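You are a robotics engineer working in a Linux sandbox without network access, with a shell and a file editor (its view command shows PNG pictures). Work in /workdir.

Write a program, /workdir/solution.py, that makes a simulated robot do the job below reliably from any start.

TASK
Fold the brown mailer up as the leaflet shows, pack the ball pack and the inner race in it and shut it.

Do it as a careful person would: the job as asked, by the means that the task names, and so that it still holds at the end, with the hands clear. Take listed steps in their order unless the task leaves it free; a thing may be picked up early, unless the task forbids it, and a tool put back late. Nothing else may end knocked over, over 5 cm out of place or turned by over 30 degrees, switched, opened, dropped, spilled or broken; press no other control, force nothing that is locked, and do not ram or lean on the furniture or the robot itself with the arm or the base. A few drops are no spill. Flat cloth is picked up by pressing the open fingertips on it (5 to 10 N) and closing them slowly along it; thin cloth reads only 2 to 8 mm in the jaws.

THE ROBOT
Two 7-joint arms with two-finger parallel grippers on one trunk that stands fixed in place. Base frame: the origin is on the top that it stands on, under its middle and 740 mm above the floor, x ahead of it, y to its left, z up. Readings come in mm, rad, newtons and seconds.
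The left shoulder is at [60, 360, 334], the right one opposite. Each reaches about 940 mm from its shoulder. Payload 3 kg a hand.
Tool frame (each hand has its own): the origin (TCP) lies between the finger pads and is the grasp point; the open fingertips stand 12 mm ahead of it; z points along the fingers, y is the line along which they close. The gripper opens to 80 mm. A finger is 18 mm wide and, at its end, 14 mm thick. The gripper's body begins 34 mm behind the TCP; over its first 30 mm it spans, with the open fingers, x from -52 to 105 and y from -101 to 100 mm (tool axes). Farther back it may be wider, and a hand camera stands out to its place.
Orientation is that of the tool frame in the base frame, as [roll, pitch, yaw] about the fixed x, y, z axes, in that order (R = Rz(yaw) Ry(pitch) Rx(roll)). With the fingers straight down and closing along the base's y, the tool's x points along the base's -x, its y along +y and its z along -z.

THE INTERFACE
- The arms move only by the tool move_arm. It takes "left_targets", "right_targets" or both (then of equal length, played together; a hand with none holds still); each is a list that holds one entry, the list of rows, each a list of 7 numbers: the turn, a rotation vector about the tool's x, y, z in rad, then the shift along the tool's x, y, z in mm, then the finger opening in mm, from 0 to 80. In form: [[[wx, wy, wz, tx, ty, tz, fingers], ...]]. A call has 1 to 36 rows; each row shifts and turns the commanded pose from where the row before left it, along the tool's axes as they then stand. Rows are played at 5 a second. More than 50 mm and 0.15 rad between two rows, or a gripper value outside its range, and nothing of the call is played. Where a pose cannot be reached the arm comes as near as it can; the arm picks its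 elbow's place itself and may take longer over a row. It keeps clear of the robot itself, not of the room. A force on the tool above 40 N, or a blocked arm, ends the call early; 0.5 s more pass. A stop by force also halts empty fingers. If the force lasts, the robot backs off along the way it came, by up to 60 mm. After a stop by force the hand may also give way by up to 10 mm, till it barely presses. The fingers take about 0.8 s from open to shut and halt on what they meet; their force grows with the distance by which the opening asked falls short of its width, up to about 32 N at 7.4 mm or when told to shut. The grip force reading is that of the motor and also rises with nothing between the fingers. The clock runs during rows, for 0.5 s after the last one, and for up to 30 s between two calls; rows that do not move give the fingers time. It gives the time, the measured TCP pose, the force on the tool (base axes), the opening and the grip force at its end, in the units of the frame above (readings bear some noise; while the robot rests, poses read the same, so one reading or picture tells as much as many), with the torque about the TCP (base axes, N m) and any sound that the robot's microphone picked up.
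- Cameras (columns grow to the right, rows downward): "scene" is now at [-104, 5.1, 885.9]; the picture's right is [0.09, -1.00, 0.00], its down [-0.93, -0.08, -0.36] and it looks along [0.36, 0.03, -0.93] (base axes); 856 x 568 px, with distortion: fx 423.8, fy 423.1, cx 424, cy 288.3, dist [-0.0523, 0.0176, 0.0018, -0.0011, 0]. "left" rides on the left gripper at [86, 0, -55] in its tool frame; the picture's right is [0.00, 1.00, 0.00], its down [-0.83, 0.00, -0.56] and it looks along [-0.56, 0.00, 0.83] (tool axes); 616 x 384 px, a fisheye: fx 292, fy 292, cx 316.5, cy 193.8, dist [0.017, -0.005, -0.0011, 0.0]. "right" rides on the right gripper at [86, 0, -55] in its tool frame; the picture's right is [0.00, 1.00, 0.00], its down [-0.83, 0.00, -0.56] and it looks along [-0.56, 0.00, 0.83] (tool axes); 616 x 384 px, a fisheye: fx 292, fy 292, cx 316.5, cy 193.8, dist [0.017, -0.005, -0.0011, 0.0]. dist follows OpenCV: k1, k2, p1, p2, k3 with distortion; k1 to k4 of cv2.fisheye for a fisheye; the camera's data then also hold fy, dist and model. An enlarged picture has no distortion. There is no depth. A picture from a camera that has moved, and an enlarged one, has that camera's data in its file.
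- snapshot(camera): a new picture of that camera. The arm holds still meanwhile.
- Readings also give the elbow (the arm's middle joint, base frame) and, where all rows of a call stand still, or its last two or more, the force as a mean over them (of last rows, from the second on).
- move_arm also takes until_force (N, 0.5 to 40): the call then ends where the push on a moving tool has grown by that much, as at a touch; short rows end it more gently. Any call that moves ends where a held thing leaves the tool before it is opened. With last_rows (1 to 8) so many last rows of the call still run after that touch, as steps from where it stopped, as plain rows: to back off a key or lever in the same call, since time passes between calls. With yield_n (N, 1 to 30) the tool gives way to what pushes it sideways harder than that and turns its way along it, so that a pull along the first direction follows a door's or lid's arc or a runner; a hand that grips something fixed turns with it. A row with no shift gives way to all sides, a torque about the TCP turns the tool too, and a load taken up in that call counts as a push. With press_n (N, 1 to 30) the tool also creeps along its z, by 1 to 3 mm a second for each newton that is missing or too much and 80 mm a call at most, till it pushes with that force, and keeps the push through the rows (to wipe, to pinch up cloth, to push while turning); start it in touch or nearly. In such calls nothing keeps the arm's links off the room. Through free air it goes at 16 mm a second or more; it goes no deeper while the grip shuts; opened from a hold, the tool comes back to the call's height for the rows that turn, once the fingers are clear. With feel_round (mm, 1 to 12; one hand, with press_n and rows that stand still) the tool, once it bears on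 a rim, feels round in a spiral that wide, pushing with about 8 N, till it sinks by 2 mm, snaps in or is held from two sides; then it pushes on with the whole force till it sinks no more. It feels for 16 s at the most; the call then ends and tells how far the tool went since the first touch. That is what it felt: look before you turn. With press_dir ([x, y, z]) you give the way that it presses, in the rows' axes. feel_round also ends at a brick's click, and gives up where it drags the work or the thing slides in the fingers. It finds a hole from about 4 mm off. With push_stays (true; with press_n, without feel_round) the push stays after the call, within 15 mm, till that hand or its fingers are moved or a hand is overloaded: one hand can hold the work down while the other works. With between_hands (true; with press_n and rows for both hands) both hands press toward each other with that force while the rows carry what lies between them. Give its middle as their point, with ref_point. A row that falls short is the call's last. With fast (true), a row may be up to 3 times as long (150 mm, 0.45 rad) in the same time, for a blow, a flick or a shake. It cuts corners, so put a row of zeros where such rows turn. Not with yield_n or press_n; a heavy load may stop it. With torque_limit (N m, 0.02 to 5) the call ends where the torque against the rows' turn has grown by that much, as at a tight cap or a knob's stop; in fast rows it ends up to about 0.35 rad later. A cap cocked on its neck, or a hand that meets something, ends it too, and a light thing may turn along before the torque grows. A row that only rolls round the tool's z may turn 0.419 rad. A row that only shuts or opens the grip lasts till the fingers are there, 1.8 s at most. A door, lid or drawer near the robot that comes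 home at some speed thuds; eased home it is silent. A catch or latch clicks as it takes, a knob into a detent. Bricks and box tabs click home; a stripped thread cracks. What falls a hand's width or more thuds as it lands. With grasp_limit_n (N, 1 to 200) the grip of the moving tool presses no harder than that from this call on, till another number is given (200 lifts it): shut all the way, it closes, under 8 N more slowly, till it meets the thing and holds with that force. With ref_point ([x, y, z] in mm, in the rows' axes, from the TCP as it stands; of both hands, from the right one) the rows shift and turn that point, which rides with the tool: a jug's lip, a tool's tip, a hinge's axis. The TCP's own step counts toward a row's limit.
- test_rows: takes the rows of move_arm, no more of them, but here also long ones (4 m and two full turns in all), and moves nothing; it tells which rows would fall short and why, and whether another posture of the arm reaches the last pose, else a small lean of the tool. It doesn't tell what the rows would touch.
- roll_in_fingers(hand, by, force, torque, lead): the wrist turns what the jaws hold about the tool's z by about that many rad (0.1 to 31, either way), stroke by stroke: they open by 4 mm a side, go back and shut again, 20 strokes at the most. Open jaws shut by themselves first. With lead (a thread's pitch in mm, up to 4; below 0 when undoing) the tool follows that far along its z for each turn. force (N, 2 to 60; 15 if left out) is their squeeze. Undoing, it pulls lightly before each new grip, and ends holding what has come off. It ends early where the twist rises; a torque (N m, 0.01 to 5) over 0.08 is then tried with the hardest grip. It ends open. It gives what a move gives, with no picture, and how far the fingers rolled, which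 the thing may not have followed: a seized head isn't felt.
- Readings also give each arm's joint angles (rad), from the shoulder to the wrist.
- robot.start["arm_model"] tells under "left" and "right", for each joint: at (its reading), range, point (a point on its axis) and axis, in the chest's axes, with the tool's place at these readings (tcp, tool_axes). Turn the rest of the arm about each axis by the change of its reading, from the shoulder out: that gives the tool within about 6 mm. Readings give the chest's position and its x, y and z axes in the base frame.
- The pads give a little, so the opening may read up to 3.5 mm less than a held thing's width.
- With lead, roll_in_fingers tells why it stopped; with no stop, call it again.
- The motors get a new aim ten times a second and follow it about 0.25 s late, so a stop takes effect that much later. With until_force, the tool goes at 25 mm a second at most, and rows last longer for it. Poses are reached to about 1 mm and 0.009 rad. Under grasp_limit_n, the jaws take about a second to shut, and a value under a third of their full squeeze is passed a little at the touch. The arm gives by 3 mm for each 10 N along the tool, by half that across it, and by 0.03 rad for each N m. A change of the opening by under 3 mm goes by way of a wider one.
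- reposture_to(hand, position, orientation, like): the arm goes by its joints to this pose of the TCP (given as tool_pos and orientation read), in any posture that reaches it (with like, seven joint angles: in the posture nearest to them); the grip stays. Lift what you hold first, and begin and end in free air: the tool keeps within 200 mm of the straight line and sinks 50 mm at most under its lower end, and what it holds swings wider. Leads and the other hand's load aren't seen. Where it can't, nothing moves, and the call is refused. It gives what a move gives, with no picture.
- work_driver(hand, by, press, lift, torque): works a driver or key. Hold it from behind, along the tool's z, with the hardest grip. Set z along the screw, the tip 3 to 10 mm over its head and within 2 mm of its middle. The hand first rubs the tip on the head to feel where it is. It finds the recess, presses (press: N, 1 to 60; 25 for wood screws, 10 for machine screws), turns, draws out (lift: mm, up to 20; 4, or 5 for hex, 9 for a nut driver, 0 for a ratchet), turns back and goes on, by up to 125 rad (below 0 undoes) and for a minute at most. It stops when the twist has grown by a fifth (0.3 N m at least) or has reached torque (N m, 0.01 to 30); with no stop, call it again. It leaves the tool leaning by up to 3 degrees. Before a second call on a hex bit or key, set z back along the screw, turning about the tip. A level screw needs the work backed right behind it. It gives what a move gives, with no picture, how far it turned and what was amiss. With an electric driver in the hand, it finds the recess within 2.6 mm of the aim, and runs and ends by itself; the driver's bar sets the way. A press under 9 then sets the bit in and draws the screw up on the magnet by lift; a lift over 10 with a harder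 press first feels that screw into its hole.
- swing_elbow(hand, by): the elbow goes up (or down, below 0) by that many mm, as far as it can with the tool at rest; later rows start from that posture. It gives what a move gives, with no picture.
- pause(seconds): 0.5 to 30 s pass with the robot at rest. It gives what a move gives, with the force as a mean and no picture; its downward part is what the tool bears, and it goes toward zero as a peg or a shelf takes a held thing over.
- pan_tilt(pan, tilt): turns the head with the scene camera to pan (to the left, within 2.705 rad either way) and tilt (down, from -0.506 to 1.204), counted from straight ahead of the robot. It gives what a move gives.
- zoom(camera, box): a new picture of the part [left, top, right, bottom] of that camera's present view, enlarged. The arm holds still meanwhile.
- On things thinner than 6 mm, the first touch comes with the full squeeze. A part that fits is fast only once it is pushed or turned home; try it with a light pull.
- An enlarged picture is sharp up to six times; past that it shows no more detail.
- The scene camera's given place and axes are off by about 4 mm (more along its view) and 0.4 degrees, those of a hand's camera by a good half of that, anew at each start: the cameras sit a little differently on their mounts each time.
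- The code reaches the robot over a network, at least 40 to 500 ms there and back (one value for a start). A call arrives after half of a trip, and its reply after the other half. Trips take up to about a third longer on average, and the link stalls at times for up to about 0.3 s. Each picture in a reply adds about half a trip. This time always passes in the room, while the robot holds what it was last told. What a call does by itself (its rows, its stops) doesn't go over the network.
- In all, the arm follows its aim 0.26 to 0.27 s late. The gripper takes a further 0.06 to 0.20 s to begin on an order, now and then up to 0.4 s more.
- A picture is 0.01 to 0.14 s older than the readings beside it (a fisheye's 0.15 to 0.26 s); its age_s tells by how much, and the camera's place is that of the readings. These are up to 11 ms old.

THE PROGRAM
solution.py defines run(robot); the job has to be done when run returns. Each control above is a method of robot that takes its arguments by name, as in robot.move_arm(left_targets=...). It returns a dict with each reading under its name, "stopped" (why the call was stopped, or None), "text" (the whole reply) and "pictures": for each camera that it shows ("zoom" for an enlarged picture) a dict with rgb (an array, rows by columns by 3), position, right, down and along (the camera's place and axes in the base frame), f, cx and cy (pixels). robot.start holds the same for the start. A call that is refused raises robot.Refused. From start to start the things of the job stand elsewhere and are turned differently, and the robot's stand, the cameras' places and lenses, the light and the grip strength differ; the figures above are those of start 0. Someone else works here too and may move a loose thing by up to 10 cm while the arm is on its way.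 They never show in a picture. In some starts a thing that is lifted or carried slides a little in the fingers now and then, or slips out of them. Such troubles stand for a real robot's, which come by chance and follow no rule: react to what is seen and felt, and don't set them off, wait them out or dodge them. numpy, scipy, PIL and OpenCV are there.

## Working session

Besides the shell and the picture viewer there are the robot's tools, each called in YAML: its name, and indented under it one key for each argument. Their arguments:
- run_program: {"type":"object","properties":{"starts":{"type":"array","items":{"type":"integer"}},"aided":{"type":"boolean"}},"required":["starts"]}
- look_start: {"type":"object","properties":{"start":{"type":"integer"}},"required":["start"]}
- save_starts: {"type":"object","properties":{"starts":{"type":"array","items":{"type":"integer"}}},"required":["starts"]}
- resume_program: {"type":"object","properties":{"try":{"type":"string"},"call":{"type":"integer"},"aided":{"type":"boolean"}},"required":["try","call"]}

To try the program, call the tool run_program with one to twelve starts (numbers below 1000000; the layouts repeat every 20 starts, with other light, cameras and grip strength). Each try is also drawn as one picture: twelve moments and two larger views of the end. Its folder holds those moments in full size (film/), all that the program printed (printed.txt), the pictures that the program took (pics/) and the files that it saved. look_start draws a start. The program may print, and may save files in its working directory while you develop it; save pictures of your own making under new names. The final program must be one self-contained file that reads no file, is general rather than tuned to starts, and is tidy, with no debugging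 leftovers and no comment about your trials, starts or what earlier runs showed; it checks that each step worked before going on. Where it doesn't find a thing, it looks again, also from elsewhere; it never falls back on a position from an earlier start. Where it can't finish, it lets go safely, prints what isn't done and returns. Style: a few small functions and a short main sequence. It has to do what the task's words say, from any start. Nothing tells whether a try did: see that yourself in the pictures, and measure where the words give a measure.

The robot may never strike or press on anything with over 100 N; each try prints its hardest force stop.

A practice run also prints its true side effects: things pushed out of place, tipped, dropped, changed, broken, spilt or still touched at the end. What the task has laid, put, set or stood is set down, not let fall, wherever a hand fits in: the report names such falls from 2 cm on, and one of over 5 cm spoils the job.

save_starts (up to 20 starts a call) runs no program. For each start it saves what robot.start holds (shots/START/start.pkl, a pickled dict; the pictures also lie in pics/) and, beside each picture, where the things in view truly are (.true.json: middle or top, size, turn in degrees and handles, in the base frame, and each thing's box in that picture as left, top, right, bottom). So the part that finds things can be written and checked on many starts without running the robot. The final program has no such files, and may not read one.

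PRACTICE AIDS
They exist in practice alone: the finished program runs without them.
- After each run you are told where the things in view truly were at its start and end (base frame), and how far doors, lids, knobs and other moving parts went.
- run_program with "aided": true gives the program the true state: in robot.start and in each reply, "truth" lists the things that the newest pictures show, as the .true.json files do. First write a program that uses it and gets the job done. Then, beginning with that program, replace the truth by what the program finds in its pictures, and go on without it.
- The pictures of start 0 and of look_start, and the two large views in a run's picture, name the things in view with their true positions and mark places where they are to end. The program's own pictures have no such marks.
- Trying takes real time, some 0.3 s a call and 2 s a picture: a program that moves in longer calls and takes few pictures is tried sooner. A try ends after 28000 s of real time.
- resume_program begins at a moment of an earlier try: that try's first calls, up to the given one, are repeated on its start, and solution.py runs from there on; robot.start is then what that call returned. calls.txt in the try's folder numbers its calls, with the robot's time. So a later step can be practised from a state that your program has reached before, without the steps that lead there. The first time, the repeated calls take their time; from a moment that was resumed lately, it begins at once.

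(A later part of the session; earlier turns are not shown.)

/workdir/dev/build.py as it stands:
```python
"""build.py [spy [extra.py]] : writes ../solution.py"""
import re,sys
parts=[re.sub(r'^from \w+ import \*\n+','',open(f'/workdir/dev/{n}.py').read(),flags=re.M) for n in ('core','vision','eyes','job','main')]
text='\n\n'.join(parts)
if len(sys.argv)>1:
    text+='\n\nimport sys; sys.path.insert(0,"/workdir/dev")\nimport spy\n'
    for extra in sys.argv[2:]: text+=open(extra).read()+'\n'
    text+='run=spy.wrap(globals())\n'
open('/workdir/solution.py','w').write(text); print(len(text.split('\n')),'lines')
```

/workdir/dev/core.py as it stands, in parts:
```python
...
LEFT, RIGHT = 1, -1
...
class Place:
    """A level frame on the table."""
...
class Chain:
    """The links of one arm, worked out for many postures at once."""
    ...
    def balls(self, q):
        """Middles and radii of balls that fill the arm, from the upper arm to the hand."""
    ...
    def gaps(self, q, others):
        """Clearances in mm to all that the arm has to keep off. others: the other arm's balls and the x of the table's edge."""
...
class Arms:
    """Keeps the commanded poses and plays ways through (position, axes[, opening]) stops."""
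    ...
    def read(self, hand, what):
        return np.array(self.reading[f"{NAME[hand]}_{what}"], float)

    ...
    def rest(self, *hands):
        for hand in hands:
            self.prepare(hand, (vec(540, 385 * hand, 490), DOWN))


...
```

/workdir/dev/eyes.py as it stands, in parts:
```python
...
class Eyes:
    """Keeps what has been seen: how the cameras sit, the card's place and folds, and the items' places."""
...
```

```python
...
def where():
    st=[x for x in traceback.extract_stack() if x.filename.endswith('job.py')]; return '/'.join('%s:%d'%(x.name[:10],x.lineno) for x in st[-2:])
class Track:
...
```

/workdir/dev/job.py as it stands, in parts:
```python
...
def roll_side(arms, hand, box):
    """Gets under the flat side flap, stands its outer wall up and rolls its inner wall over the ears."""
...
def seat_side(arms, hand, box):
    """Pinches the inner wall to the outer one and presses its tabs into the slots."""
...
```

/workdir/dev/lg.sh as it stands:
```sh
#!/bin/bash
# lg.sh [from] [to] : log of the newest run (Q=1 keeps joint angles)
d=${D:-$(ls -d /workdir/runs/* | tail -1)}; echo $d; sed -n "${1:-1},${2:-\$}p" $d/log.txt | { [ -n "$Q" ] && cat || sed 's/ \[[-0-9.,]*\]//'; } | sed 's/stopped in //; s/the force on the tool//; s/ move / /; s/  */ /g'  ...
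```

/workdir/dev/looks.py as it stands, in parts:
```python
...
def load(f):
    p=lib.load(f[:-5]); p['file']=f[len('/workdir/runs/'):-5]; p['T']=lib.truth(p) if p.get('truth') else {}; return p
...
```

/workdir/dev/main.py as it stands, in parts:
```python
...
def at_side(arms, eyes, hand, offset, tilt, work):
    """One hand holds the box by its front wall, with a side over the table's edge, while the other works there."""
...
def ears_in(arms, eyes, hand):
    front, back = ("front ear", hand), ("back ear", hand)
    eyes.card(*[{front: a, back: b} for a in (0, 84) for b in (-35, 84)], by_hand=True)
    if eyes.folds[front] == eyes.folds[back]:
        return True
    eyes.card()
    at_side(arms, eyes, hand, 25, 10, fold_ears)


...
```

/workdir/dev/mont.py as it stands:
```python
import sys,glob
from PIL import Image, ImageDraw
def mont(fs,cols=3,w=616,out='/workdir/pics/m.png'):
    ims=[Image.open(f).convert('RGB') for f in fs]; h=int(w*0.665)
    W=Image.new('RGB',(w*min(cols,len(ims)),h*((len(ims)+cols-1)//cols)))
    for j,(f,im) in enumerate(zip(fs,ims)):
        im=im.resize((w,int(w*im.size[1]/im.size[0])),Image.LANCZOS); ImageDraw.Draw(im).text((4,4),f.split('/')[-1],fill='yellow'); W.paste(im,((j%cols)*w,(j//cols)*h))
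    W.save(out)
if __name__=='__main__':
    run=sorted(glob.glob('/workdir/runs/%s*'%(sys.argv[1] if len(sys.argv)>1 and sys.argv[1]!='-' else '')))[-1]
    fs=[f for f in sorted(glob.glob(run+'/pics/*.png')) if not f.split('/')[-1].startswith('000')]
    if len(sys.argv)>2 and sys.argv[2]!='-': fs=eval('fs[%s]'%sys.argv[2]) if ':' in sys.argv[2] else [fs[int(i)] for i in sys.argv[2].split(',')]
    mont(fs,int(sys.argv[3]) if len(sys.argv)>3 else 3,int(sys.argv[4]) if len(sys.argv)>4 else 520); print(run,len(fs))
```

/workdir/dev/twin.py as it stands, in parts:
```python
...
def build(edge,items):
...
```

```bash
cd /workdir/dev; sed -i 's/if eyes.folds\[front\] == eyes.folds\[back\]:/if eyes.folds[front] > 0 < eyes.folds[back]:/' main.py; sed -i 's/if eyes.folds\[front\] > 0 < eyes.folds\[back\]:/if min(eyes.folds[front], eyes.folds[back]) > 0:/' main.py; sed -i "s/x.name\[:10\],x.lineno) for x in st\[-2:\])/x.name[:10],x.lineno) for x in st[-3:])/" ghost.py; OMP_NUM_THREADS=1 python g15.py 350 v | cut -c1-200
```

```text
  [arm]  {'astray': 85} {}
inner race [ 224. -289.    0.] [23. 40.]
ball pack [225. 319.   0.] [ 1. 40.]
  [arm] park:296/carry:267 {'l stops': 12} {'l': [0.1, -0.3, 0.0, 3.0, 0.1, 1.2, 0.1]}
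  [arm] grip_front:88 {'astray': 99} {}
  [arm] leave_at:111/slide:100 {'r mast': 3} {'r': [1.0, 0.4, 0.3, 2.7, 0.4, -0.1, -0.7]}
  [arm] raise_back:124/hold_down:28 {'astray': 127} {}
  [arm] raise_back:128 {'l cell': 13} {'l': [-0.1, 1.0, 0.0, 2.0, 1.1, 1.5, 0.2]}
  [arm] raise_back:131/hold_down:28 {'r stops': 5} {'r': [0.9, -0.3, 0.0, 3.0, 0.0, 0.5, -0.7]}
  [arm] raise_back:139/lift_off:36 {'r stops': 5} {'r': [0.8, -0.2, 0.0, 3.0, 0.0, 0.4, -0.7]}
  [arm] raise_back:140 {'astray': 91} {}
  [arm] grip_front:89 {'r mast': 11} {'r': [0.5, 0.5, 0.7, 2.4, -0.7, 0.6, 0.2]}
  [arm] leave_at:113 {'r mast': 11} {'r': [-0.1, -0.0, 1.0, 2.1, -0.1, 1.2, -0.5]}
  [arm] leave_at:114 {'astray': 71} {}
  [arm] grip_front:88 {'astray': 71} {}
  [arm] grip_front:89 {'r stops': 10} {'r': [0.4, 0.4, 0.9, 2.8, 1.1, -0.3, -1.5]}
  [arm] leave_at:113 {'r stops': 13} {'r': [0.6, -0.2, 0.3, 2.3, 0.2, 0.8, -0.8]}
  [arm] leave_at:114 {'astray': 72} {}
  [arm] leave_at:114 {'astray': 72} {}
inner race [ 313. -345.    0.] [ 3. 25.]
  [arm] lay_in:307/carry:280 {'r stops': 3} {'r': [0.5, 0.3, 0.3, 2.7, -0.5, 0.2, 1.3]}
ball pack [313. 345.   0.] [-3. 25.]
  [arm] lay_in:307/carry:280 {'l stops': 5} {'l': [0.3, 0.3, 0.6, 2.6, -0.7, 0.3, 1.5]}
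  [arm] lay_in:309 {'astray': 71} {}
  [arm] leave_at:114 {'astray': 73} {}
  [arm] leave_at:114 {'astray': 72} {}
  [arm] crease_tuc:321 {'astray': 88} {}
  [arm] crease_tuc:331 {'astray': 86} {}
  [arm] shut_lid:353 {'astray': 72} {}
The mailer is folded, packed and shut.
{'l stops': (5, 'carry:280'), 'r mast': (3, 'slide:100'), 'l cell': (13, 'raise_back:128'), 'r stops': (3, 'carry:280')}
```

```bash
cd /workdir/dev; python build.py spy
```

```text
1093 lines
```

run_program:
  starts: [44,45,50,41,57,48,52,55]
  aided: true

```text
start 44: the program ran to its end; ended at 963 s after 352 calls; force stops 0; side effects: none; picture: runs/055_start44/film.png
truly, at the start (base frame, mm): brown mailer middle [226.0, -12.0, 2.0], turned 105.0 degrees; ball pack middle [298.0, 316.0, 10.0], turned -109.0 degrees; brown mailer inside top [222.0, -13.0, 3.0], turned 105.0 degrees; inner race middle [211.0, -295.0, 10.0], turned 20.0 degrees; brown mailer right front ear middle [280.0, 122.0, 2.0], turned to -0.0 degrees (shut 90.0, open 0.0); brown mailer left front ear middle [341.0, -99.0, 2.0], turned to -0.0 degrees (shut 90.0, open 0.0); brown mailer left inner wall middle [278.0, -202.0, 2.0], turned to 0.0 degrees (shut 90.0, open 0.0); brown mailer front wall middle [311.0, 12.0, 2.0], turned to 0.0 degrees (shut 90.0, open 0.0); brown mailer left wall top middle [268.0, -168.0, 2.0], turned to 0.0 degrees (shut 90.0, open 0.0); brown mailer left outer wall middle [259.0, -133.0, 2.0], turned to -0.0 degrees (shut 90.0, open 0.0); brown mailer right wall top middle [183.0, 145.0, 2.0], turned to 0.0 degrees (shut 90.0, open 0.0); brown mailer right outer wall middle [193.0, 110.0, 2.0], turned to -0.0 degrees (shut 90.0, open 0.0); brown mailer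 right inner wall middle [174.0, 179.0, 2.0], turned to 0.0 degrees (shut 90.0, open 0.0)
truly, at the end (base frame, mm): brown mailer middle [282.0, 27.0, 2.0], turned 26.0 degrees; ball pack middle [264.0, -1.0, 13.0], turned 22.0 degrees; brown mailer inside top [280.0, 30.0, 3.0], turned 26.0 degrees
truly, parts that move: brown mailer right front ear turns from 90 (shut) to 0 (open) degrees: -0 at the start, -0 to 154.7 on the way, 89.5 at the end; brown mailer left front ear turns from 90 (shut) to 0 (open) degrees: -0 at the start, -0 to 155 on the way, 89.5 at the end; brown mailer left inner wall turns from 90 (shut) to 0 (open) degrees: 0 at the start, 0 to 107.8 on the way, 98.1 at the end; brown mailer front wall turns from 90 (shut) to 0 (open) degrees: 0 at the start, 0 to 110.1 on the way, 89.2 at the end; brown mailer left wall top turns from 90 (shut) to 0 (open) degrees: 0 at the start, 0 to 98.2 on the way, 81.1 at the end; brown mailer left outer wall turns from 90 (shut) to 0 (open) degrees: -0 at the start, -0 to 90.4 on the way, 89.6 at the end; brown mailer right wall top turns from 90 (shut) to 0 (open) degrees: 0 at the start, -0.5 to 98 on the way, 82.3 at the end; brown mailer right outer wall turns from 90 (shut) to 0 (open) degrees: -0 at the start, -0.3 to 90.4 on the way, 89.6 at the end
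The mailer is folded, packed and shut.

start 45: the program ran to its end; ended at 557 s after 253 calls; force stops 3, the hardest at 40 N; side effects: parcel on the floor; picture: runs/055_start45/film.png
truly, at the start (base frame, mm): brown mailer middle [198.0, -24.0, 2.0], turned 118.0 degrees; ball pack middle [225.0, 319.0, 10.0], turned 93.0 degrees; brown mailer inside top [195.0, -26.0, 3.0], turned 118.0 degrees; inner race middle [224.0, -289.0, 10.0], turned 145.0 degrees; brown mailer left inner wall middle [292.0, -198.0, 2.0], turned to 0.0 degrees (shut 90.0, open 0.0); brown mailer left wall top middle [275.0, -167.0, 2.0], turned to 0.0 degrees (shut 90.0, open 0.0); brown mailer left front ear middle [330.0, -84.0, 2.0], turned to -0.0 degrees (shut 90.0, open 0.0); brown mailer left outer wall middle [258.0, -135.0, 2.0], turned to -0.0 degrees (shut 90.0, open 0.0); brown mailer front wall middle [276.0, 18.0, 2.0], turned to 0.0 degrees (shut 90.0, open 0.0); brown mailer left back ear middle [176.0, -167.0, 2.0], turned to 0.0 degrees (shut 90.0, open 0.0)
truly, at the end (base frame, mm): brown mailer middle [483.0, -27.0, -682.0], turned -88.0 degrees; ball pack middle [310.0, 346.0, 10.0], turned 87.0 degrees; brown mailer inside top [485.0, -27.0, -686.0], turned -88.0 degrees; inner race middle [309.0, -346.0, 10.0], turned 126.0 degrees
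truly, parts that move: brown mailer left inner wall turns from 90 (shut) to 0 (open) degrees: 0 at the start, 0 to 105.4 on the way, 97.6 at the end; brown mailer left wall top turns from 90 (shut) to 0 (open) degrees: 0 at the start, -0.1 to 97.9 on the way, 81.7 at the end; brown mailer left front ear turns from 90 (shut) to 0 (open) degrees: -0 at the start, -0 to 154.6 on the way, 89.5 at the end; brown mailer left outer wall turns from 90 (shut) to 0 (open) degrees: -0 at the start, -0 to 90.4 on the way, 89.6 at the end; brown mailer front wall turns from 90 (shut) to 0 (open) degrees: 0 at the start, 0 to 107.9 on the way, 83.5 at the end; brown mailer left back ear turns from 90 (shut) to 0 (open) degrees: 0 at the start, -70.5 to 149.2 on the way, 89.5 at the end; brown mailer left lid wing turns from 90 (shut) to 0 (open) degrees: 0 at the start, 0 to 1.5 on the way, 1.1 at the end; brown mailer back wall turns from 90 (shut) to 0 (open) degrees: -0 at the start, -0.1 to 160.4 on the way, 90.3 at the end
lock the left side wall: stopped in row 6 (left hand): the arm was blocked (forearm on something outside); the commanded pose is now the measured one
  return _methods._mean(a, axis=axis, dtype=dtype,
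  ret = ret.dtype.type(ret / rcount)
lock the left side wall: it found no way there; nothing moved
lock the left side wall: it found no way there; nothing moved
lock the left side wall: it found no way there; nothing moved
lock the left side wall: it found no way there; nothing moved
lock the left side wall: it found no way there; nothing moved
lock the left side wall: it found no way there; nothing moved
lock the left side wall: it found no way there; nothing moved
lock the left side wall: it found no way there; nothing moved
lock the left side wall: it found no way there; nothing moved
Not done: lock the left side wall; lock the right side wall; pack the inner race; pack the ball pack; fold the right wing; fold the left wing; turn the box; crease the tuck; shut the lid

start 50: the program ran to its end; ended at 888 s after 361 calls; force stops 0; side effects: none; picture: runs/055_start50/film.png
truly, at the start (base frame, mm): brown mailer middle [232.0, 9.0, 2.0], turned 88.0 degrees; ball pack middle [139.0, 246.0, 10.0], turned -54.0 degrees; brown mailer inside top [228.0, 9.0, 3.0], turned 88.0 degrees; inner race middle [69.0, -221.0, 10.0], turned -97.0 degrees; brown mailer right front ear middle [323.0, 122.0, 2.0], turned to -0.0 degrees (shut 90.0, open 0.0); brown mailer right inner wall middle [237.0, 206.0, 2.0], turned to 0.0 degrees (shut 90.0, open 0.0)
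truly, at the end (base frame, mm): brown mailer middle [308.0, 30.0, 2.0], turned 24.0 degrees; ball pack middle [290.0, 0.0, 13.0], turned 114.0 degrees; brown mailer inside top [307.0, 34.0, 3.0], turned 24.0 degrees; inner race middle [340.0, 21.0, 13.0], turned -38.0 degrees
truly, parts that move: brown mailer right front ear turns from 90 (shut) to 0 (open) degrees: -0 at the start, -0 to 157.1 on the way, 89.5 at the end; brown mailer right inner wall turns from 90 (shut) to 0 (open) degrees: 0 at the start, 0 to 110.2 on the way, 96.6 at the end; brown mailer left front ear turns from 90 (shut) to 0 (open) degrees: -0 at the start, -0 to 153.7 on the way, 89.5 at the end; brown mailer left inner wall turns from 90 (shut) to 0 (open) degrees: 0 at the start, 0 to 108 on the way, 97.8 at the end; brown mailer left wall top turns from 90 (shut) to 0 (open) degrees: 0 at the start, -0.2 to 98 on the way, 81.5 at the end; brown mailer left outer wall turns from 90 (shut) to 0 (open) degrees: -0 at the start, -0 to 90.4 on the way, 89.6 at the end; brown mailer front wall turns from 90 (shut) to 0 (open) degrees: 0 at the start, 0 to 108.8 on the way, 89.2 at the end; brown mailer left back ear turns from 90 (shut) to 0 (open) degrees: 0 at the start, -68.6 to 159.2 on the way, 89.5 at the end
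The mailer is folded, packed and shut.

start 41: the program ran to its end; ended at 926 s after 371 calls; force stops 0; side effects: none; picture: runs/055_start41/film.png
truly, at the start (base frame, mm): brown mailer middle [269.0, -26.0, 2.0], turned 76.0 degrees; ball pack middle [263.0, 397.0, 10.0], turned -130.0 degrees; brown mailer inside top [265.0, -25.0, 3.0], turned 76.0 degrees; inner race middle [340.0, -283.0, 10.0], turned -85.0 degrees; brown mailer right front ear middle [381.0, 65.0, 2.0], turned to -0.0 degrees (shut 90.0, open 0.0); brown mailer right inner wall middle [315.0, 165.0, 2.0], turned to 0.0 degrees (shut 90.0, open 0.0); brown mailer right wall top middle [307.0, 131.0, 2.0], turned to 0.0 degrees (shut 90.0, open 0.0); brown mailer left front ear middle [327.0, -159.0, 2.0], turned to -0.0 degrees (shut 90.0, open 0.0); brown mailer front wall middle [355.0, -47.0, 2.0], turned to 0.0 degrees (shut 90.0, open 0.0); brown mailer right outer wall middle [299.0, 96.0, 2.0], turned to -0.0 degrees (shut 90.0, open 0.0)
truly, at the end (base frame, mm): brown mailer middle [342.0, 2.0, 2.0], turned -89.0 degrees; ball pack middle [263.0, 397.0, 10.0], turned -130.0 degrees; brown mailer inside top [346.0, 3.0, 3.0], turned -89.0 degrees; inner race middle [347.0, -345.0, 10.0], turned -82.0 degrees
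truly, parts that move: brown mailer right front ear turns from 90 (shut) to 0 (open) degrees: -0 at the start, -0 to -0 on the way, 0 at the end; brown mailer right inner wall turns from 90 (shut) to 0 (open) degrees: 0 at the start, 0 to 0.6 on the way, 0.2 at the end; brown mailer right wall top turns from 90 (shut) to 0 (open) degrees: 0 at the start, -0.5 to 0 on the way, -0.3 at the end; brown mailer left front ear turns from 90 (shut) to 0 (open) degrees: -0 at the start, -0 to 160.7 on the way, 92.7 at the end; brown mailer front wall turns from 90 (shut) to 0 (open) degrees: 0 at the start, 0 to 109.3 on the way, 53.8 at the end; brown mailer right outer wall turns from 90 (shut) to 0 (open) degrees: -0 at the start, -0.4 to 0.6 on the way, 0 at the end; brown mailer left wall top turns from 90 (shut) to 0 (open) degrees: 0 at the start, -0.2 to 1.1 on the way, 0.4 at the end; brown mailer left outer wall turns from 90 (shut) to 0 (open) degrees: -0 at the start, -0 to 0.4 on the way, 0.1 at the end
Not done: fold the left ears in; fold the right ears in; lock the left side wall; lock the right side wall; pack the inner race; pack the ball pack; fold the right wing; fold the left wing; turn the box; crease the tuck; shut the lid

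start 57: the program ran to its end; ended at 1051 s after 371 calls; force stops 0; side effects: none; picture: runs/055_start57/film.png
truly, at the start (base frame, mm): brown mailer middle [219.0, 48.0, 2.0], turned 101.0 degrees; ball pack middle [262.0, 327.0, 10.0], turned 59.0 degrees; brown mailer inside top [216.0, 47.0, 3.0], turned 101.0 degrees; inner race middle [289.0, -286.0, 10.0], turned 51.0 degrees; brown mailer left front ear middle [328.0, -48.0, 2.0], turned to -0.0 degrees (shut 90.0, open 0.0); brown mailer left inner wall middle [258.0, -146.0, 2.0], turned to 0.0 degrees (shut 90.0, open 0.0); brown mailer left wall top middle [251.0, -111.0, 2.0], turned to 0.0 degrees (shut 90.0, open 0.0); brown mailer left outer wall middle [244.0, -76.0, 2.0], turned to -0.0 degrees (shut 90.0, open 0.0); brown mailer right front ear middle [283.0, 178.0, 2.0], turned to -0.0 degrees (shut 90.0, open 0.0); brown mailer front wall middle [306.0, 65.0, 2.0], turned to 0.0 degrees (shut 90.0, open 0.0)
truly, at the end (base frame, mm): brown mailer middle [344.0, -1.0, 2.0], turned -89.0 degrees; ball pack middle [262.0, 327.0, 10.0], turned 59.0 degrees; brown mailer inside top [348.0, 0.0, 3.0], turned -89.0 degrees; inner race middle [348.0, -345.0, 10.0], turned 35.0 degrees
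truly, parts that move: brown mailer left front ear turns from 90 (shut) to 0 (open) degrees: -0 at the start, -0 to 161.3 on the way, 93 at the end; brown mailer left inner wall turns from 90 (shut) to 0 (open) degrees: 0 at the start, 0 to 0.3 on the way, 0 at the end; brown mailer left wall top turns from 90 (shut) to 0 (open) degrees: 0 at the start, -0.2 to 1.1 on the way, 0.4 at the end; brown mailer left outer wall turns from 90 (shut) to 0 (open) degrees: -0 at the start, -0 to 0.6 on the way, 0 at the end; brown mailer right front ear turns from 90 (shut) to 0 (open) degrees: -0 at the start, -0 to -0 on the way, 0 at the end; brown mailer front wall turns from 90 (shut) to 0 (open) degrees: 0 at the start, 0 to 110.4 on the way, 55.5 at the end; brown mailer left back ear turns from 90 (shut) to 0 (open) degrees: 0 at the start, -74 to 161 on the way, 93.8 at the end; brown mailer left lid wing turns from 90 (shut) to 0 (open) degrees: 0 at the start, 0 to 1.4 on the way, 0.8 at the end
Not done: fold the left ears in; fold the right ears in; lock the left side wall; lock the right side wall; pack the inner race; pack the ball pack; fold the right wing; fold the left wing; turn the box; crease the tuck; shut the lid

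start 48: the program ran to its end; ended at 1048 s after 395 calls; force stops 0; side effects: none; picture: runs/055_start48/film.png
truly, at the start (base frame, mm): brown mailer middle [188.0, 30.0, 2.0], turned 62.0 degrees; ball pack middle [277.0, 322.0, 10.0], turned 111.0 degrees; brown mailer inside top [184.0, 32.0, 3.0], turned 62.0 degrees; inner race middle [209.0, -305.0, 10.0], turned -118.0 degrees; brown mailer front wall middle [266.0, -11.0, 2.0], turned to 0.0 degrees (shut 90.0, open 0.0); brown mailer right front ear middle [319.0, 91.0, 2.0], turned to -0.0 degrees (shut 90.0, open 0.0); brown mailer right inner wall middle [280.0, 204.0, 2.0], turned to 0.0 degrees (shut 90.0, open 0.0); brown mailer left front ear middle [211.0, -112.0, 2.0], turned to -0.0 degrees (shut 90.0, open 0.0); brown mailer right wall top middle [264.0, 173.0, 2.0], turned to 0.0 degrees (shut 90.0, open 0.0)
truly, at the end (base frame, mm): brown mailer middle [309.0, 39.0, 2.0], turned 22.0 degrees; ball pack middle [290.0, 17.0, 13.0], turned -158.0 degrees; brown mailer inside top [307.0, 43.0, 3.0], turned 22.0 degrees
truly, parts that move: brown mailer front wall turns from 90 (shut) to 0 (open) degrees: 0 at the start, 0 to 107.8 on the way, 89.2 at the end; brown mailer right front ear turns from 90 (shut) to 0 (open) degrees: -0 at the start, -0 to 160.3 on the way, 89.5 at the end; brown mailer right inner wall turns from 90 (shut) to 0 (open) degrees: 0 at the start, 0 to 104.1 on the way, 98.3 at the end; brown mailer left front ear turns from 90 (shut) to 0 (open) degrees: -0 at the start, -0 to 157.8 on the way, 89.5 at the end; brown mailer right wall top turns from 90 (shut) to 0 (open) degrees: 0 at the start, -0.5 to 98.1 on the way, 81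 at the end; brown mailer left outer wall turns from 90 (shut) to 0 (open) degrees: -0 at the start, -0.1 to 90.4 on the way, 89.6 at the end; brown mailer left wall top turns from 90 (shut) to 0 (open) degrees: 0 at the start, -0.1 to 97.9 on the way, 82.6 at the end; brown mailer left inner wall turns from 90 (shut) to 0 (open) degrees: 0 at the start, 0 to 110.2 on the way, 96.7 at the end
The mailer is folded, packed and shut.

start 52: the program ran to its end; ended at 893 s after 363 calls; force stops 0; side effects: none; picture: runs/055_start52/film.png
truly, at the start (base frame, mm): brown mailer middle [259.0, 31.0, 2.0], turned 110.0 degrees; ball pack middle [259.0, 460.0, 10.0], turned 168.0 degrees; brown mailer inside top [255.0, 30.0, 3.0], turned 110.0 degrees; inner race middle [346.0, -238.0, 10.0], turned -148.0 degrees; brown mailer right front ear middle [303.0, 169.0, 2.0], turned to -0.0 degrees (shut 90.0, open 0.0); brown mailer front wall middle [342.0, 61.0, 2.0], turned to 0.0 degrees (shut 90.0, open 0.0); brown mailer left front ear middle [380.0, -48.0, 2.0], turned to -0.0 degrees (shut 90.0, open 0.0); brown mailer right inner wall middle [193.0, 217.0, 2.0], turned to 0.0 degrees (shut 90.0, open 0.0); brown mailer right wall top middle [204.0, 184.0, 2.0], turned to 0.0 degrees (shut 90.0, open 0.0); brown mailer right outer wall middle [216.0, 150.0, 2.0], turned to -0.0 degrees (shut 90.0, open 0.0); brown mailer left inner wall middle [325.0, -154.0, 2.0], turned to 0.0 degrees (shut 90.0, open 0.0); brown mailer left wall top middle [313.0, -121.0, 2.0], turned to 0.0 degrees (shut 90.0, open 0.0)
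truly, at the end (base frame, mm): brown mailer middle [309.0, 24.0, 2.0], turned 26.0 degrees; ball pack middle [287.0, 3.0, 13.0], turned -64.0 degrees; brown mailer inside top [307.0, 28.0, 3.0], turned 26.0 degrees
truly, parts that move: brown mailer right front ear turns from 90 (shut) to 0 (open) degrees: -0 at the start, -0 to 159.6 on the way, 89.5 at the end; brown mailer front wall turns from 90 (shut) to 0 (open) degrees: 0 at the start, 0 to 109 on the way, 89.2 at the end; brown mailer left front ear turns from 90 (shut) to 0 (open) degrees: -0 at the start, -0 to 153.2 on the way, 89.5 at the end; brown mailer right inner wall turns from 90 (shut) to 0 (open) degrees: 0 at the start, 0 to 109.7 on the way, 98.4 at the end; brown mailer right wall top turns from 90 (shut) to 0 (open) degrees: 0 at the start, -0.6 to 98.1 on the way, 80.9 at the end; brown mailer right outer wall turns from 90 (shut) to 0 (open) degrees: -0 at the start, -0.2 to 90.4 on the way, 89.6 at the end; brown mailer left inner wall turns from 90 (shut) to 0 (open) degrees: 0 at the start, 0 to 99.6 on the way, 96.6 at the end; brown mailer left wall top turns from 90 (shut) to 0 (open) degrees: 0 at the start, 0 to 97.6 on the way, 82.7 at the end
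The mailer is folded, packed and shut.

start 55: the program ran to its end; ended at 883 s after 360 calls; force stops 1, the hardest at 40 N; side effects: none; picture: runs/055_start55/film.png
truly, at the start (base frame, mm): brown mailer middle [248.0, 32.0, 2.0], turned 101.0 degrees; ball pack middle [333.0, 278.0, 10.0], turned -158.0 degrees; brown mailer inside top [244.0, 31.0, 3.0], turned 101.0 degrees; inner race middle [329.0, -415.0, 10.0], turned -174.0 degrees; brown mailer right front ear middle [311.0, 162.0, 2.0], turned to -0.0 degrees (shut 90.0, open 0.0); brown mailer front wall middle [335.0, 49.0, 2.0], turned to 0.0 degrees (shut 90.0, open 0.0); brown mailer left front ear middle [357.0, -64.0, 2.0], turned to -0.0 degrees (shut 90.0, open 0.0)
truly, at the end (base frame, mm): brown mailer middle [308.0, 29.0, 2.0], turned 25.0 degrees; ball pack middle [286.0, 10.0, 13.0], turned 25.0 degrees; brown mailer inside top [306.0, 33.0, 3.0], turned 25.0 degrees
truly, parts that move: brown mailer right front ear turns from 90 (shut) to 0 (open) degrees: -0 at the start, -0 to 158.6 on the way, 89.5 at the end; brown mailer front wall turns from 90 (shut) to 0 (open) degrees: 0 at the start, 0 to 108.8 on the way, 89.2 at the end; brown mailer left front ear turns from 90 (shut) to 0 (open) degrees: -0 at the start, -0 to 160.2 on the way, 89.5 at the end; brown mailer left inner wall turns from 90 (shut) to 0 (open) degrees: 0 at the start, 0 to 110.7 on the way, 96.1 at the end; brown mailer left wall top turns from 90 (shut) to 0 (open) degrees: 0 at the start, -0.2 to 98 on the way, 83.2 at the end; brown mailer left outer wall turns from 90 (shut) to 0 (open) degrees: -0 at the start, -0 to 90.4 on the way, 89.6 at the end; brown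 mailer left back ear turns from 90 (shut) to 0 (open) degrees: 0 at the start, -69 to 161.5 on the way, 89.5 at the end; brown mailer left lid wing turns from 90 (shut) to 0 (open) degrees: 0 at the start, 0 to 169.7 on the way, 95.3 at the end
move the ball pack aside: something is under the fingers
The mailer is folded, packed and shut.
```

```bash
cd /workdir/dev; D=../runs/055_start45 Q=1 ./lg.sh | sed -n '/== lock the left/,+50p' | sed 's/ [lr]\(fe\|be\)[0-9]\+//g' | cut -c1-250
```

```text
== lock the left side wall
170 0 zoom scene:506 look028 | @303,-2,2 y269 t0
 CARD [303.5 -1.1] -0.8 err [0.5 0.9 0.2] share 0.00 front48 back88
171 417 repo grip_front_w:650 r p[364.3,59.7,320.7] F[0,0,0] g0.0 [0.3,-0.2,0.6,2.3,0.3,0.9,-0.8] | B88 F53 @303,-2,2 y269 t0
172 420 grip_front_w:651 r p[221.2,-63.1,39.6] F[0,0,0] g55.5 | F53 B88 @303,-2,2 y269 t0
173 422 grip_front_w:652 r p[222.6,-62.8,43.6] F[2,0,0]T0.57 g2.8 G42 row 4 (right hand): passed its limit at 40 | F89 B86 @280,-1,2 y269 t0
174 424 grip_front_w:652 r p[222.0,-64.0,42.3] F[0,0,1]T0.19 g2.8 G42 row 6 (right hand): passed its limit at 40 | F89 B86 @280,-2,2 y270 t0
175 425 grip_front_w:652 r p[222.3,-64.3,40.8] F[1,2,2]T0.24 g2.8 G42 | F90 B86 @280,-4,2 y269 t0
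176 426 grip_front_w:654 r p[222.6,-64.5,39.6] F[3,-1,3]T0.21 g2.8 G42 | F90 B86 @280,-3,2 y269 t0
177 429 slide:662 r p[222.1,-15.3,39.6] F[0,0,8]T0.29 g2.8 G42 | F89 B87 @302,12,2 y242 t0
178 431 repo right_back_w:737 l p[509.2,156.2,149.7] F[0,0,0] g70.1 [0.0,0.6,0.1,1.9,0.8,1.6,0.5] | F90 B87 @301,12,2 y242 t0
179 433 right_back_w:738 l p[419.5,49.7,39.0] F[0,0,0] g0.0 r p[221.9,-16.4,39.7] F[2,2,4]T0.19 g2.8 G32 G43 | F90 B87 @301,11,2 y242 t0
180 438 right_back_w:739 l p[419.8,50.2,38.5] F[1,0,0] g0.0 r p[221.9,-16.5,39.6] F[-1,-1,9]T0.37 g2.8 G32 G42 | F90 B92 @301,11,2 y242 t0
181 439 right_back_w:740 l p[508.0,159.0,151.4] F[1,-1,1] g0.0 r p[221.9,-16.6,39.5] F[0,-2,9]T0.40 g2.8 G32 G42 | F90 B92 @301,11,2 y242 t0
182 443 repo roll_side:756 l p[430.0,268.6,113.0] F[1,0,-1] g0.0 [-0.0,0.2,-0.0,2.5,0.8,1.1,-1.2] | F90 B92 @301,11,2 y242 t0
183 445 roll_side:757 l p[404.1,221.6,-12.8] F[0,-1,0] g0.0 r p[222.0,-16.6,39.4] F[-1,-1,12]T0.39 g2.8 G32 G42 | F89 B92 @301,11,2 y242 t0
184 450 roll_side:758 l p[365.5,146.3,122.0] F[0,1,0] g80.2 r p[222.0,-16.4,39.4] F[-1,-2,8]T0.39 g2.8 G42 | li5 F90 lt6 lo86 B90 @301,11,2 y242 t0
185 457 roll_side:759 l p[341.4,104.0,74.5] F[-1,0,2] g80.3 r p[222.5,-15.8,39.1] F[1,2,1]T0.16 g2.8 G42 | lt92 lo90 li10 F90 B90 @302,12,2 y242 t0
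186 459 seat_side:775 l p[333.7,89.6,39.0] F[-1,-2,0] g36.9 r p[222.5,-15.5,39.1] F[-2,-1,7]T0.29 g2.8 G42 | li56 lo89 lt98 F90 B90 @301,13,2 y242 t0
187 461 seat_side:776 l p[337.5,95.0,39.0] F[-3,-4,4]T0.35 g9.6 r p[222.6,-15.7,39.1] F[1,2,5]T0.22 g2.8 G23 G42 | li105 lo90 lt75 F89 B90 @302,12,2 y242 t0
188 462 seat_side:777 l p[337.7,94.3,39.2] F[2,3,9]T0.70 g9.4 r p[222.4,-16.3,39.0] F[-2,-3,5]T0.32 g2.8 G42 G42 | li105 lo90 lt75 F89 B90 @302,11,2 y242 t0
189 466 seat_side:778 l p[338.0,94.6,34.9] F[-2,0,26] g9.4 r p[222.5,-15.9,39.0] F[-2,-1,8]T0.40 g2.8 G22 G42 heard: click, click | lo90 li100 lt81 F90 B90 @302,12,2 y242 t0
190 467 seat_side:779 l p[338.0,94.5,34.7] F[-2,3,35]T0.39 g9.0 r p[222.5,-15.9,39.0] F[-3,-2,12]T0.43 g2.8 G42 G42 | lo90 li99 lt82 F90 B90 @302,12,2 y242 t0
191 469 seat_side:780 l p[338.1,94.7,35.0] F[0,0,0] g24.0 r p[222.6,-15.8,38.9] F[-2,-2,7]T0.34 g2.8 G42 | lo90 li98 lt82 F90 B90 @302,12,2 y242 t0
192 471 seat_side:781 l p[336.6,93.9,111.4] F[0,0,-1] g40.0 r p[222.5,-16.0,39.1] F[1,1,0] g2.8 G42 row 6 (left hand): the arm was blocked (forearm on something out the left forearm leant on something, up to 59 N | lt82 F89 li98 lo90 @3
 PRINT lock the left side wall: row 6 (left hand): the arm was blocked (forearm on something outside); the commanded pose is now the measured one
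193 473 let_go:669 l p[335.4,93.4,112.6] F[0,0,0] g69.9 r p[222.3,-15.9,39.1] F[-1,1,1] g2.8 G42 the left forearm leant on something, up to 16 N | lt82 F89 li98 lo90 @302,12,2 y242 t0
194 474 withdraw:928 l p[334.6,92.2,113.9] F[0,1,-1] g69.9 r p[222.3,-15.8,39.1] F[0,-1,1] g2.7 G42 row 2 (left hand): the arm was blocked (forearm on something out the left forearm leant on something, up to 39 N hardest press of base, trunk or arm s
195 475 repo withdraw:930 l p[336.4,91.4,116.1] F[-1,1,0] g69.9 [2.2,-0.6,-1.7,2.7,-1.1,0.7,1.0] stopped (left hand): the arm was blocked (forearm on something outside); th the left forearm leant on something, up to 42 N hardest press of base, trunk 
196 477 let_go:669 r p[221.8,-16.0,40.5] F[1,0,0] g69.8 hardest press of base, trunk or arm so far: 40 N | lt82 F84 li98 lo90 @302,12,2 y242 t0
197 478 withdraw:928 r p[226.8,-25.8,148.6] F[0,1,0] g69.8 right hand out of reach, approached as far as the arm can: row 4 (row 4: the arm would meet the other arm; short by 34.0 mm and 0.0 rad) hardest press of base, trunk or arm so far: 40 N | lt8
198 482 repo withdraw:930 r p[539.7,-385.1,490.3] F[0,0,0] g69.8 [-0.8,-0.3,0.6,1.9,0.2,1.5,-0.2] the left forearm leant on something, up to 4 N heard: thud, thud hardest press of base, trunk or arm so far: 40 N | @483,-27,-682 y272 t91
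199 0 zoom scene:506 look029 | @483,-27,-682 y272 t91
REFUSED reposture_to from_above it found no way there; nothing moved
 PRINT lock the left side wall: it found no way there; nothing moved
200 487 let_go:669 l p[336.0,91.0,116.8] F[1,0,0] g69.9 the left forearm leant on something, up to 13 N hardest press of base, trunk or arm so far: 40 N | @483,-27,-682 y272 t91
201 488 withdraw:928 l p[334.9,89.5,118.9] F[0,0,-1] g69.9 row 2 (left hand): the arm was blocked (forearm on something out the left forearm leant on something, up to 39 N hardest press of base, trunk or arm so far: 40 N | @483,-27,-682 y272 t91
202 489 repo withdraw:930 l p[337.3,88.2,121.5] F[0,0,1] g69.9 [2.2,-0.6,-1.6,2.7,-1.1,0.7,1.0] stopped (left hand): the arm was blocked (forearm on something outside); th the left forearm leant on something, up to 35 N hardest press of base, trunk o
203 490 repo withdraw:930 r p[539.9,-385.1,490.0] F[-1,1,0] g69.8 [-0.7,-0.3,0.6,1.9,0.2,1.5,-0.2] the left forearm leant on something, up to 8 N hardest press of base, trunk or arm so far: 40 N | @483,-27,-682 y272 t91
204 0 zoom scene:506 look030 | @483,-27,-682 y272 t91
REFUSED reposture_to from_above it found no way there; nothing moved
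 PRINT lock the left side wall: it found no way there; nothing moved
205 495 let_go:669 l p[336.5,88.0,121.7] F[0,0,0] g69.9 the left forearm leant on something, up to 30 N hardest press of base, trunk or arm so far: 40 N | @483,-27,-682 y272 t91
206 496 withdraw:928 l p[336.0,87.7,122.1] F[0,0,0] g69.9 row 2 (left hand): the arm was blocked (forearm on something out the left forearm leant on something, up to 36 N hardest press of base, trunk or arm so far: 40 N | @483,-27,-682 y272 t91
207 497 repo withdraw:930 l p[336.7,87.2,122.7] F[1,0,0] g69.9 [2.2,-0.6,-1.6,2.7,-1.1,0.7,1.0] stopped (left hand): the arm was blocked (forearm on something outside); th the left forearm leant on something, up to 34 N hardest press of base, trunk o
208 498 repo withdraw:930 r p[540.0,-384.9,490.0] F[1,0,0] g69.8 [-0.7,-0.3,0.6,1.9,0.2,1.5,-0.2] the left forearm leant on something, up to 5 N hardest press of base, trunk or arm so far: 40 N | @483,-27,-682 y272 t91
209 0 zoom scene:506 look031 | @483,-27,-682 y272 t91
REFUSED reposture_to from_above it found no way there; nothing moved
 PRINT lock the left side wall: it found no way there; nothing moved
210 504 let_go:669 l p[336.2,86.4,123.9] F[0,0,1] g69.9 the left forearm leant on something, up to 22 N hardest press of base, trunk or arm so far: 40 N | @483,-27,-682 y272 t91
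211 505 withdraw:928 l p[335.8,85.7,124.5] F[1,0,0] g69.9 row 2 (left hand): the arm was blocked (forearm on something out the left forearm leant on something, up to 31 N hardest press of base, trunk or arm so far: 40 N | @483,-27,-682 y272 t91
```

```bash
cd /workdir/dev; for s in 41 57 48; do D=../runs/055_start$s ./lg.sh | sed -n '/== fold the left ears/,/== lock the left/p' | grep "CARD\|look\|==" | head -16 | cut -c1-170; done; D=../runs/055_start55 ./lg.sh | sed -n '/== the ball pack aside/,+22p' | cut -c1-200
```

```text
== fold the left ears in
99 0 snap from_hand:511 look020 | rbe-35 B95 F50 lbe-36 @297,51,2 y273 t0
103 0 snap from_hand:511 look021 | lbe-36 B95 F50 rbe-35 @297,51,2 y273 t0
 CARD [296.6 47.7] 2.9 err [-0.4 -3.3 -0.1] share 0.00 front51 back96 lbe-35 rbe-35
105 0 zoom scene:506 look022 | @297,51,2 y273 t0
 CARD [296.9 49.7] 2.9 err [-0.1 -1.3 -0.1] share 0.00 front48 back96 lbe-35 rbe-35
130 0 snap from_hand:511 look023 | F54 B88 lfe87 rbe-35 lbe83 @343,1,2 y271 t0
 CARD [342.7 1.3] 1.4 err [-0.3 0.3 0.4] share 0.00 front55 back88 lbe-35 rbe-35 lfe84
132 0 zoom scene:506 look024 | @343,1,2 y271 t0
 CARD [342.4 0.5] 1.4 err [-0.6 -0.5 0.4] share 0.00 front48 back88 lbe-35 rbe-35 lfe84
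157 0 snap from_hand:511 look025 | F54 B88 lfe90 rbe-35 lbe88 @345,2,2 y271 t0
 CARD [344.3 2.5] 0.9 err [-0.7 0.5 -0.1] share 0.00 front55 back88 lbe-35 rbe-35 lfe84
159 0 zoom scene:506 look026 | @345,2,2 y271 t0
 CARD [344. 1.6] 0.9 err [-1. -0.4 -0.1] share 0.00 front47 back88 lbe-35 rbe-35 lfe84
184 0 snap from_hand:511 look027 | F54 B88 lfe91 rbe-35 lbe92 @342,3,2 y271 t0
 CARD [342.2 2.5] 1.2 err [ 0.2 -0.5 0.2] share 0.00 front55 back88 lbe-35 rbe-35 lfe84
== fold the left ears in
99 0 snap from_hand:511 look020 | rbe-38 B96 F50 lbe-38 @297,53,2 y272 t0
103 0 snap from_hand:511 look021 | lbe-38 B96 F50 rbe-38 @297,53,2 y272 t0
 CARD [294.7 46.8] 2.5 err [-2.3 -6.2 0.5] share 0.00 front52 back95 lbe-35 rbe-35
105 0 zoom scene:506 look022 | @297,53,2 y272 t0
 CARD [295.8 53.9] 2.4 err [-1.2 0.9 0.4] share 0.00 front46 back98 lbe-35 rbe-35
130 0 snap from_hand:511 look023 | F56 B89 lfe86 rbe-37 lbe86 @344,2,2 y271 t0
 CARD [342.4 3.5] 0.9 err [-1.6 1.5 -0.1] share 0.00 front57 back89 lbe-35 rbe-35 lfe84
132 0 zoom scene:506 look024 | @344,2,2 y271 t0
 CARD [342.6 2.8] 0.9 err [-1.4 0.8 -0.1] share 0.00 front50 back89 lbe-35 rbe-35 lfe84
157 0 snap from_hand:511 look025 | F56 B89 lfe89 rbe-37 lbe89 @342,1,2 y271 t0
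 CARD [339.8 2.5] 1.0 err [-2.2 1.5 0. ] share 0.00 front57 back89 lbe-35 rbe-35 lfe84
159 0 zoom scene:506 look026 | @342,1,2 y271 t0
 CARD [340.6 2. ] 1.0 err [-1.4 1. -0. ] share 0.00 front51 back89 lbe-35 rbe-35 lfe84
184 0 snap from_hand:511 look027 | F56 B90 lfe90 rbe-37 lbe89 @344,-1,2 y270 t0
 CARD [342.3 1. ] 0.3 err [-1.7 2. 0.3] share 0.00 front57 back90 lbe-35 rbe-35 lfe84
== fold the left ears in
116 0 snap from_hand:511 look023 | rbe-35 B95 F51 lbe-35 @303,52,2 y272 t0
120 0 snap from_hand:511 look024 | lbe-35 B95 F51 rbe-35 @303,52,2 y272 t0
 CARD [301.7 50.5] 2.4 err [-1.3 -1.5 0.4] share 0.00 front53 back96 lbe-35 rbe-35
122 0 zoom scene:506 look025 | @303,52,2 y272 t0
 CARD [303.6 50.5] 2.3 err [ 0.6 -1.5 0.3] share 0.00 front46 back96 lbe-35 rbe-35
147 0 snap from_hand:511 look026 | F54 B88 lfe82 rbe-35 lbe88 @347,2,2 y272 t0
 CARD [347.2 1. ] 2.0 err [ 0.2 -1. 0. ] share 0.00 front55 back88 lbe-35 rbe-35 lfe84
149 0 zoom scene:506 look027 | @347,2,2 y272 t0
 CARD [347.8 0.2] 2.0 err [ 0.8 -1.8 -0. ] share 0.00 front53 back88 lbe-35 rbe-35 lfe84
174 0 snap from_hand:511 look028 | F54 B88 lfe88 rbe-34 lbe88 @343,0,2 y272 t0
 CARD [343.7 -0.6] 1.7 err [ 0.7 -0.6 -0.3] share 0.00 front55 back88 lbe84 rbe-35 lfe84
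== fold the right ears in
178 0 snap from_hand:511 look029 | F54 B88 lfe88 rbe-34 lbe88 @343,0,2 y272 t0
 CARD [343.3 -1.1] 1.7 err [ 0.3 -1.1 -0.3] share 0.00 front55 back88 lbe84 rbe-35 lfe84
180 0 zoom scene:506 look030 | @343,0,2 y272 t0
== the ball pack aside
18 0 zoom scene:506 look008 | @248,32,2 y101 t0
 ITEM ball pack [333.4 280.1] 22 err [0.4 2.1] -158.0
19 27 repo carry:829 l p[333.7,280.0,151.4] F[0,-1,-1] g79.9 | @248,32,2 y101 t0
20 28 carry:831 l p[334.6,280.4,100.6] F[0,0,0] g79.9 | @248,32,2 y101 t0
22 0 snap from_hand:511 look009 | @248,32,2 y101 t0
 ITEM ball pack [332.7 276.6] 22 err [-0.3 -1.4] -158.0
23 31 carry:831 l p[334.4,276.5,45.7] F[0,0,0] g79.9 | @248,32,2 y101 t0
25 0 snap from_hand:511 look010 | @248,32,2 y101 t0
 ITEM ball pack [332.7 276.6] 22 err [ 4.7 -54.4] -127.0
26 33 carry:835 l p[334.4,276.5,45.8] F[0,-1,0] g79.9 | @248,32,2 y101 t0
27 35 carry:836 l p[334.1,276.5,33.2] F[-1,0,1] g79.9 row 5 (left hand): passed its limit at 40 | @248,32,2 y101 t0
28 36 carry:836 l p[334.0,276.4,33.0] F[1,0,0] g79.9 row 3 (left hand): changed by as much as w | @248,32,2 y101 t0
 PRINT the ball pack aside: something is under the fingers
29 38 let_go:669 l p[333.8,276.6,33.8] F[0,0,1] g70.0 | @248,32,2 y101 t0
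30 39 withdraw:928 l p[347.9,279.5,180.0] F[-1,0,0] g70.0 | @248,32,2 y101 t0
31 42 repo withdraw:930 l p[539.7,385.2,489.5] F[0,0,0] g70.0 | @248,32,2 y101 t0
32 43 repo withdraw:930 r p[539.6,-384.6,490.3] F[1,0,0] g80.1 | @248,32,2 y101 t0
33 0 zoom scene:506 look011 | @248,32,2 y101 t0
 ITEM ball pack [328.9 329.7] 53 err [0.9 1.7] -127.0
== raise the front wall
34 0 zoom scene:506 look012 | @248,32,2 y101 t0
 CARD [247.6 32.8] -168.5 err [-0.4 0.8 0.5] share 0.00 
```

```bash
cd /workdir/dev; for s in 44 45 48 50 52 55; do echo "start $s"; grep -A8 "repo roll_side" ../runs/055_start$s/log.txt | awk '/^[0-9]/{ if ($3=="repo") {printf "\n %s %s %s:", $5,$6,$9} else printf " %d", $2-t; t=$2 } END{print ""}'; done; sed -n 185,196p ../runs/055_start45/calls.txt | cut -c1-200; python - <<'EOF'
from core import *
import pickle
S=pickle.load(open('/workdir/shots/0/start.pkl','rb')); L,R=Chain(S,1),Chain(S,-1)
np.set_printoptions(precision=0,suppress=True,linewidth=200)
q=np.array([[2.2,-0.6,-1.7,2.7,-1.1,0.7,1.0]]); print(L.balls(q)[0][0][:12]); print({k:v.min().round() for k,v in L.gaps(q,(*R.balls(np.array([[0.3,-0.2,0.6,2.3,0.3,0.9,-0.8]])),350)).items()})
EOF
python mont.py 055_start45 - 3 500 2>/dev/null; ls ../runs/055_start45/film | head -20
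```

```text
start 44

 l p[428.2,267.9,112.5] [-0.0,0.2,-0.0,2.5,0.8,1.1,-1.2]: 2 6 5 2 3 2 3 2
 r p[428.1,-268.8,112.4] [0.0,0.2,-0.1,2.5,0.8,1.1,-1.2]: 3 5 4 3 2 1 4 2
start 45

 l p[430.0,268.6,113.0] [-0.0,0.2,-0.0,2.5,0.8,1.1,-1.2]: 2 5 7 2 2 1 4 1
start 48

 l p[481.1,268.3,111.8] [-0.1,0.3,0.1,2.3,0.8,1.2,-1.1]: 2 6 3 3 1 2 4 2
 r p[480.8,-267.5,111.7] [-0.1,0.3,0.0,2.3,0.8,1.2,-1.1]: 2 6 4 2 2 2 4 1
start 50

 l p[479.4,268.2,112.7] [-0.1,0.3,0.0,2.3,0.8,1.2,-1.1]: 2 6 4 2 2 1 4 2
 r p[480.1,-268.6,112.0] [-0.1,0.3,0.0,2.3,0.8,1.2,-1.1]: 2 6 3 3 2 1 4 1
start 52

 l p[480.8,268.6,112.3] [-0.1,0.3,0.1,2.3,0.8,1.2,-1.1]: 1 6 4 2 2 1 4 2
 r p[480.3,-268.2,112.2] [-0.1,0.3,0.0,2.3,0.8,1.2,-1.1]: 2 6 3 3 2 1 4 2
start 55

 l p[478.8,268.5,112.9] [-0.1,0.3,0.0,2.3,0.8,1.2,-1.1]: 2 6 4 2 2 1 4 1
 r p[478.6,-268.0,113.0] [-0.1,0.3,0.0,2.3,0.8,1.2,-1.1]: 2 6 3 2 2 2 3 1
185 444.9 s move_arm
186 450.5 s move_arm
187 456.8 s move_arm
188 459.0 s move_arm
189 460.9 s move_arm
190 462.3 s move_arm
191 465.7 s move_arm
192 467.1 s move_arm
193 469.3 s move_arm
194 471.0 s move_arm
195 472.8 s move_arm
196 473.6 s move_arm
[[113. 432. 464.]
 [165. 504. 595.]
 [260. 509. 554.]
 [213. 418. 624.]
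 [319. 384. 539.]
 [383. 315. 446.]
 [409. 210. 314.]
 [327. 201. 314.]
 [330. 157. 327.]
 [348. 114. 340.]
 [348. 115. 290.]
 [348. 116. 235.]]
{'cell': np.float64(-27.0), 'post': np.float64(536.0), 'mast': np.float64(240.0), 'leaflet': np.float64(147.0), 'table': np.float64(199.0), 'foot': np.float64(179.0), 'elbow': np.float64(308.0), 'twist': np.float64(0.0), 'stops': np.float64(51.0), 'arm': np.float64(-4.0)}
/workdir/runs/055_start45 37
00_0s.png
01_18s.png
02_42s.png
03_64s.png
04_90s.png
05_125s.png
06_179s.png
07_232s.png
08_300s.png
09_373s.png
10_466s.png
11_557s.png
```

```bash
cd /workdir/dev; cat > x3.py <<'EOF'
def run(robot):
    arms=Arms(robot); eyes=Eyes(arms); arms.rest(LEFT,RIGHT)
    eyes.folds={'front':53,'back':90}; eyes.seen={'front':48}
    send=arms.send; read=arms.read
    arms.read=lambda h,w: 2.7 if w=='finger_gap' else read(h,w)
    Place.point=lambda s,*p: s.at+s.axes@np.ravel(p)+30*Z
    Place.local=lambda s,p:(p-30*Z-s.at)@s.axes
    last={}
    def send2(tracks,options):
        n=len(next(iter(tracks.values())))
        for i in range(0,n,3):
            t0=arms.reading['time']
            r=send({h:t[i:i+3] for h,t in tracks.items()},options)
            if len(tracks)==2:
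                h=[k for k in tracks if k not in arms.holding][0]; q=read(h,'joint angles'); qo=read(-h,'joint angles')
                (m,ra),(mo,ro)=arms.chain[h].balls(q[None]),arms.chain[-h].balls(qo[None])
                d=np.linalg.norm(m[0][:,None]-mo[0],axis=2)-ra[:,None]-ro; k=np.unravel_index(d.argmin(),d.shape)
                spy.log('  Q',arms.aim[h][0].round(),'%.1f'%(arms.reading['time']-t0),q.round(2).tolist(),qo.round(2).tolist(),'gap %.0f %d %d'%(d.min(),*k),'cell %.0f'%(538-abs(m[0][:,1])-ra).min())
            if r: return r
        return r
    arms.send=send2
    for edge,hand in (350,LEFT),(350,RIGHT),(400,LEFT):
        arms.edge=edge; eyes.box=Place(min(edge-52,335)+6,0,0); spy.log('  Q == ',edge,hand)
        def work(a,h,b): roll_side(a,h,b); seat_side(a,h,b)
        try: at_side(arms,eyes,hand,64,-10,work)
        except (Failed,robot.Refused) as e: print(e); return
EOF
python build.py spy x3.py
```

```text
1120 lines
```

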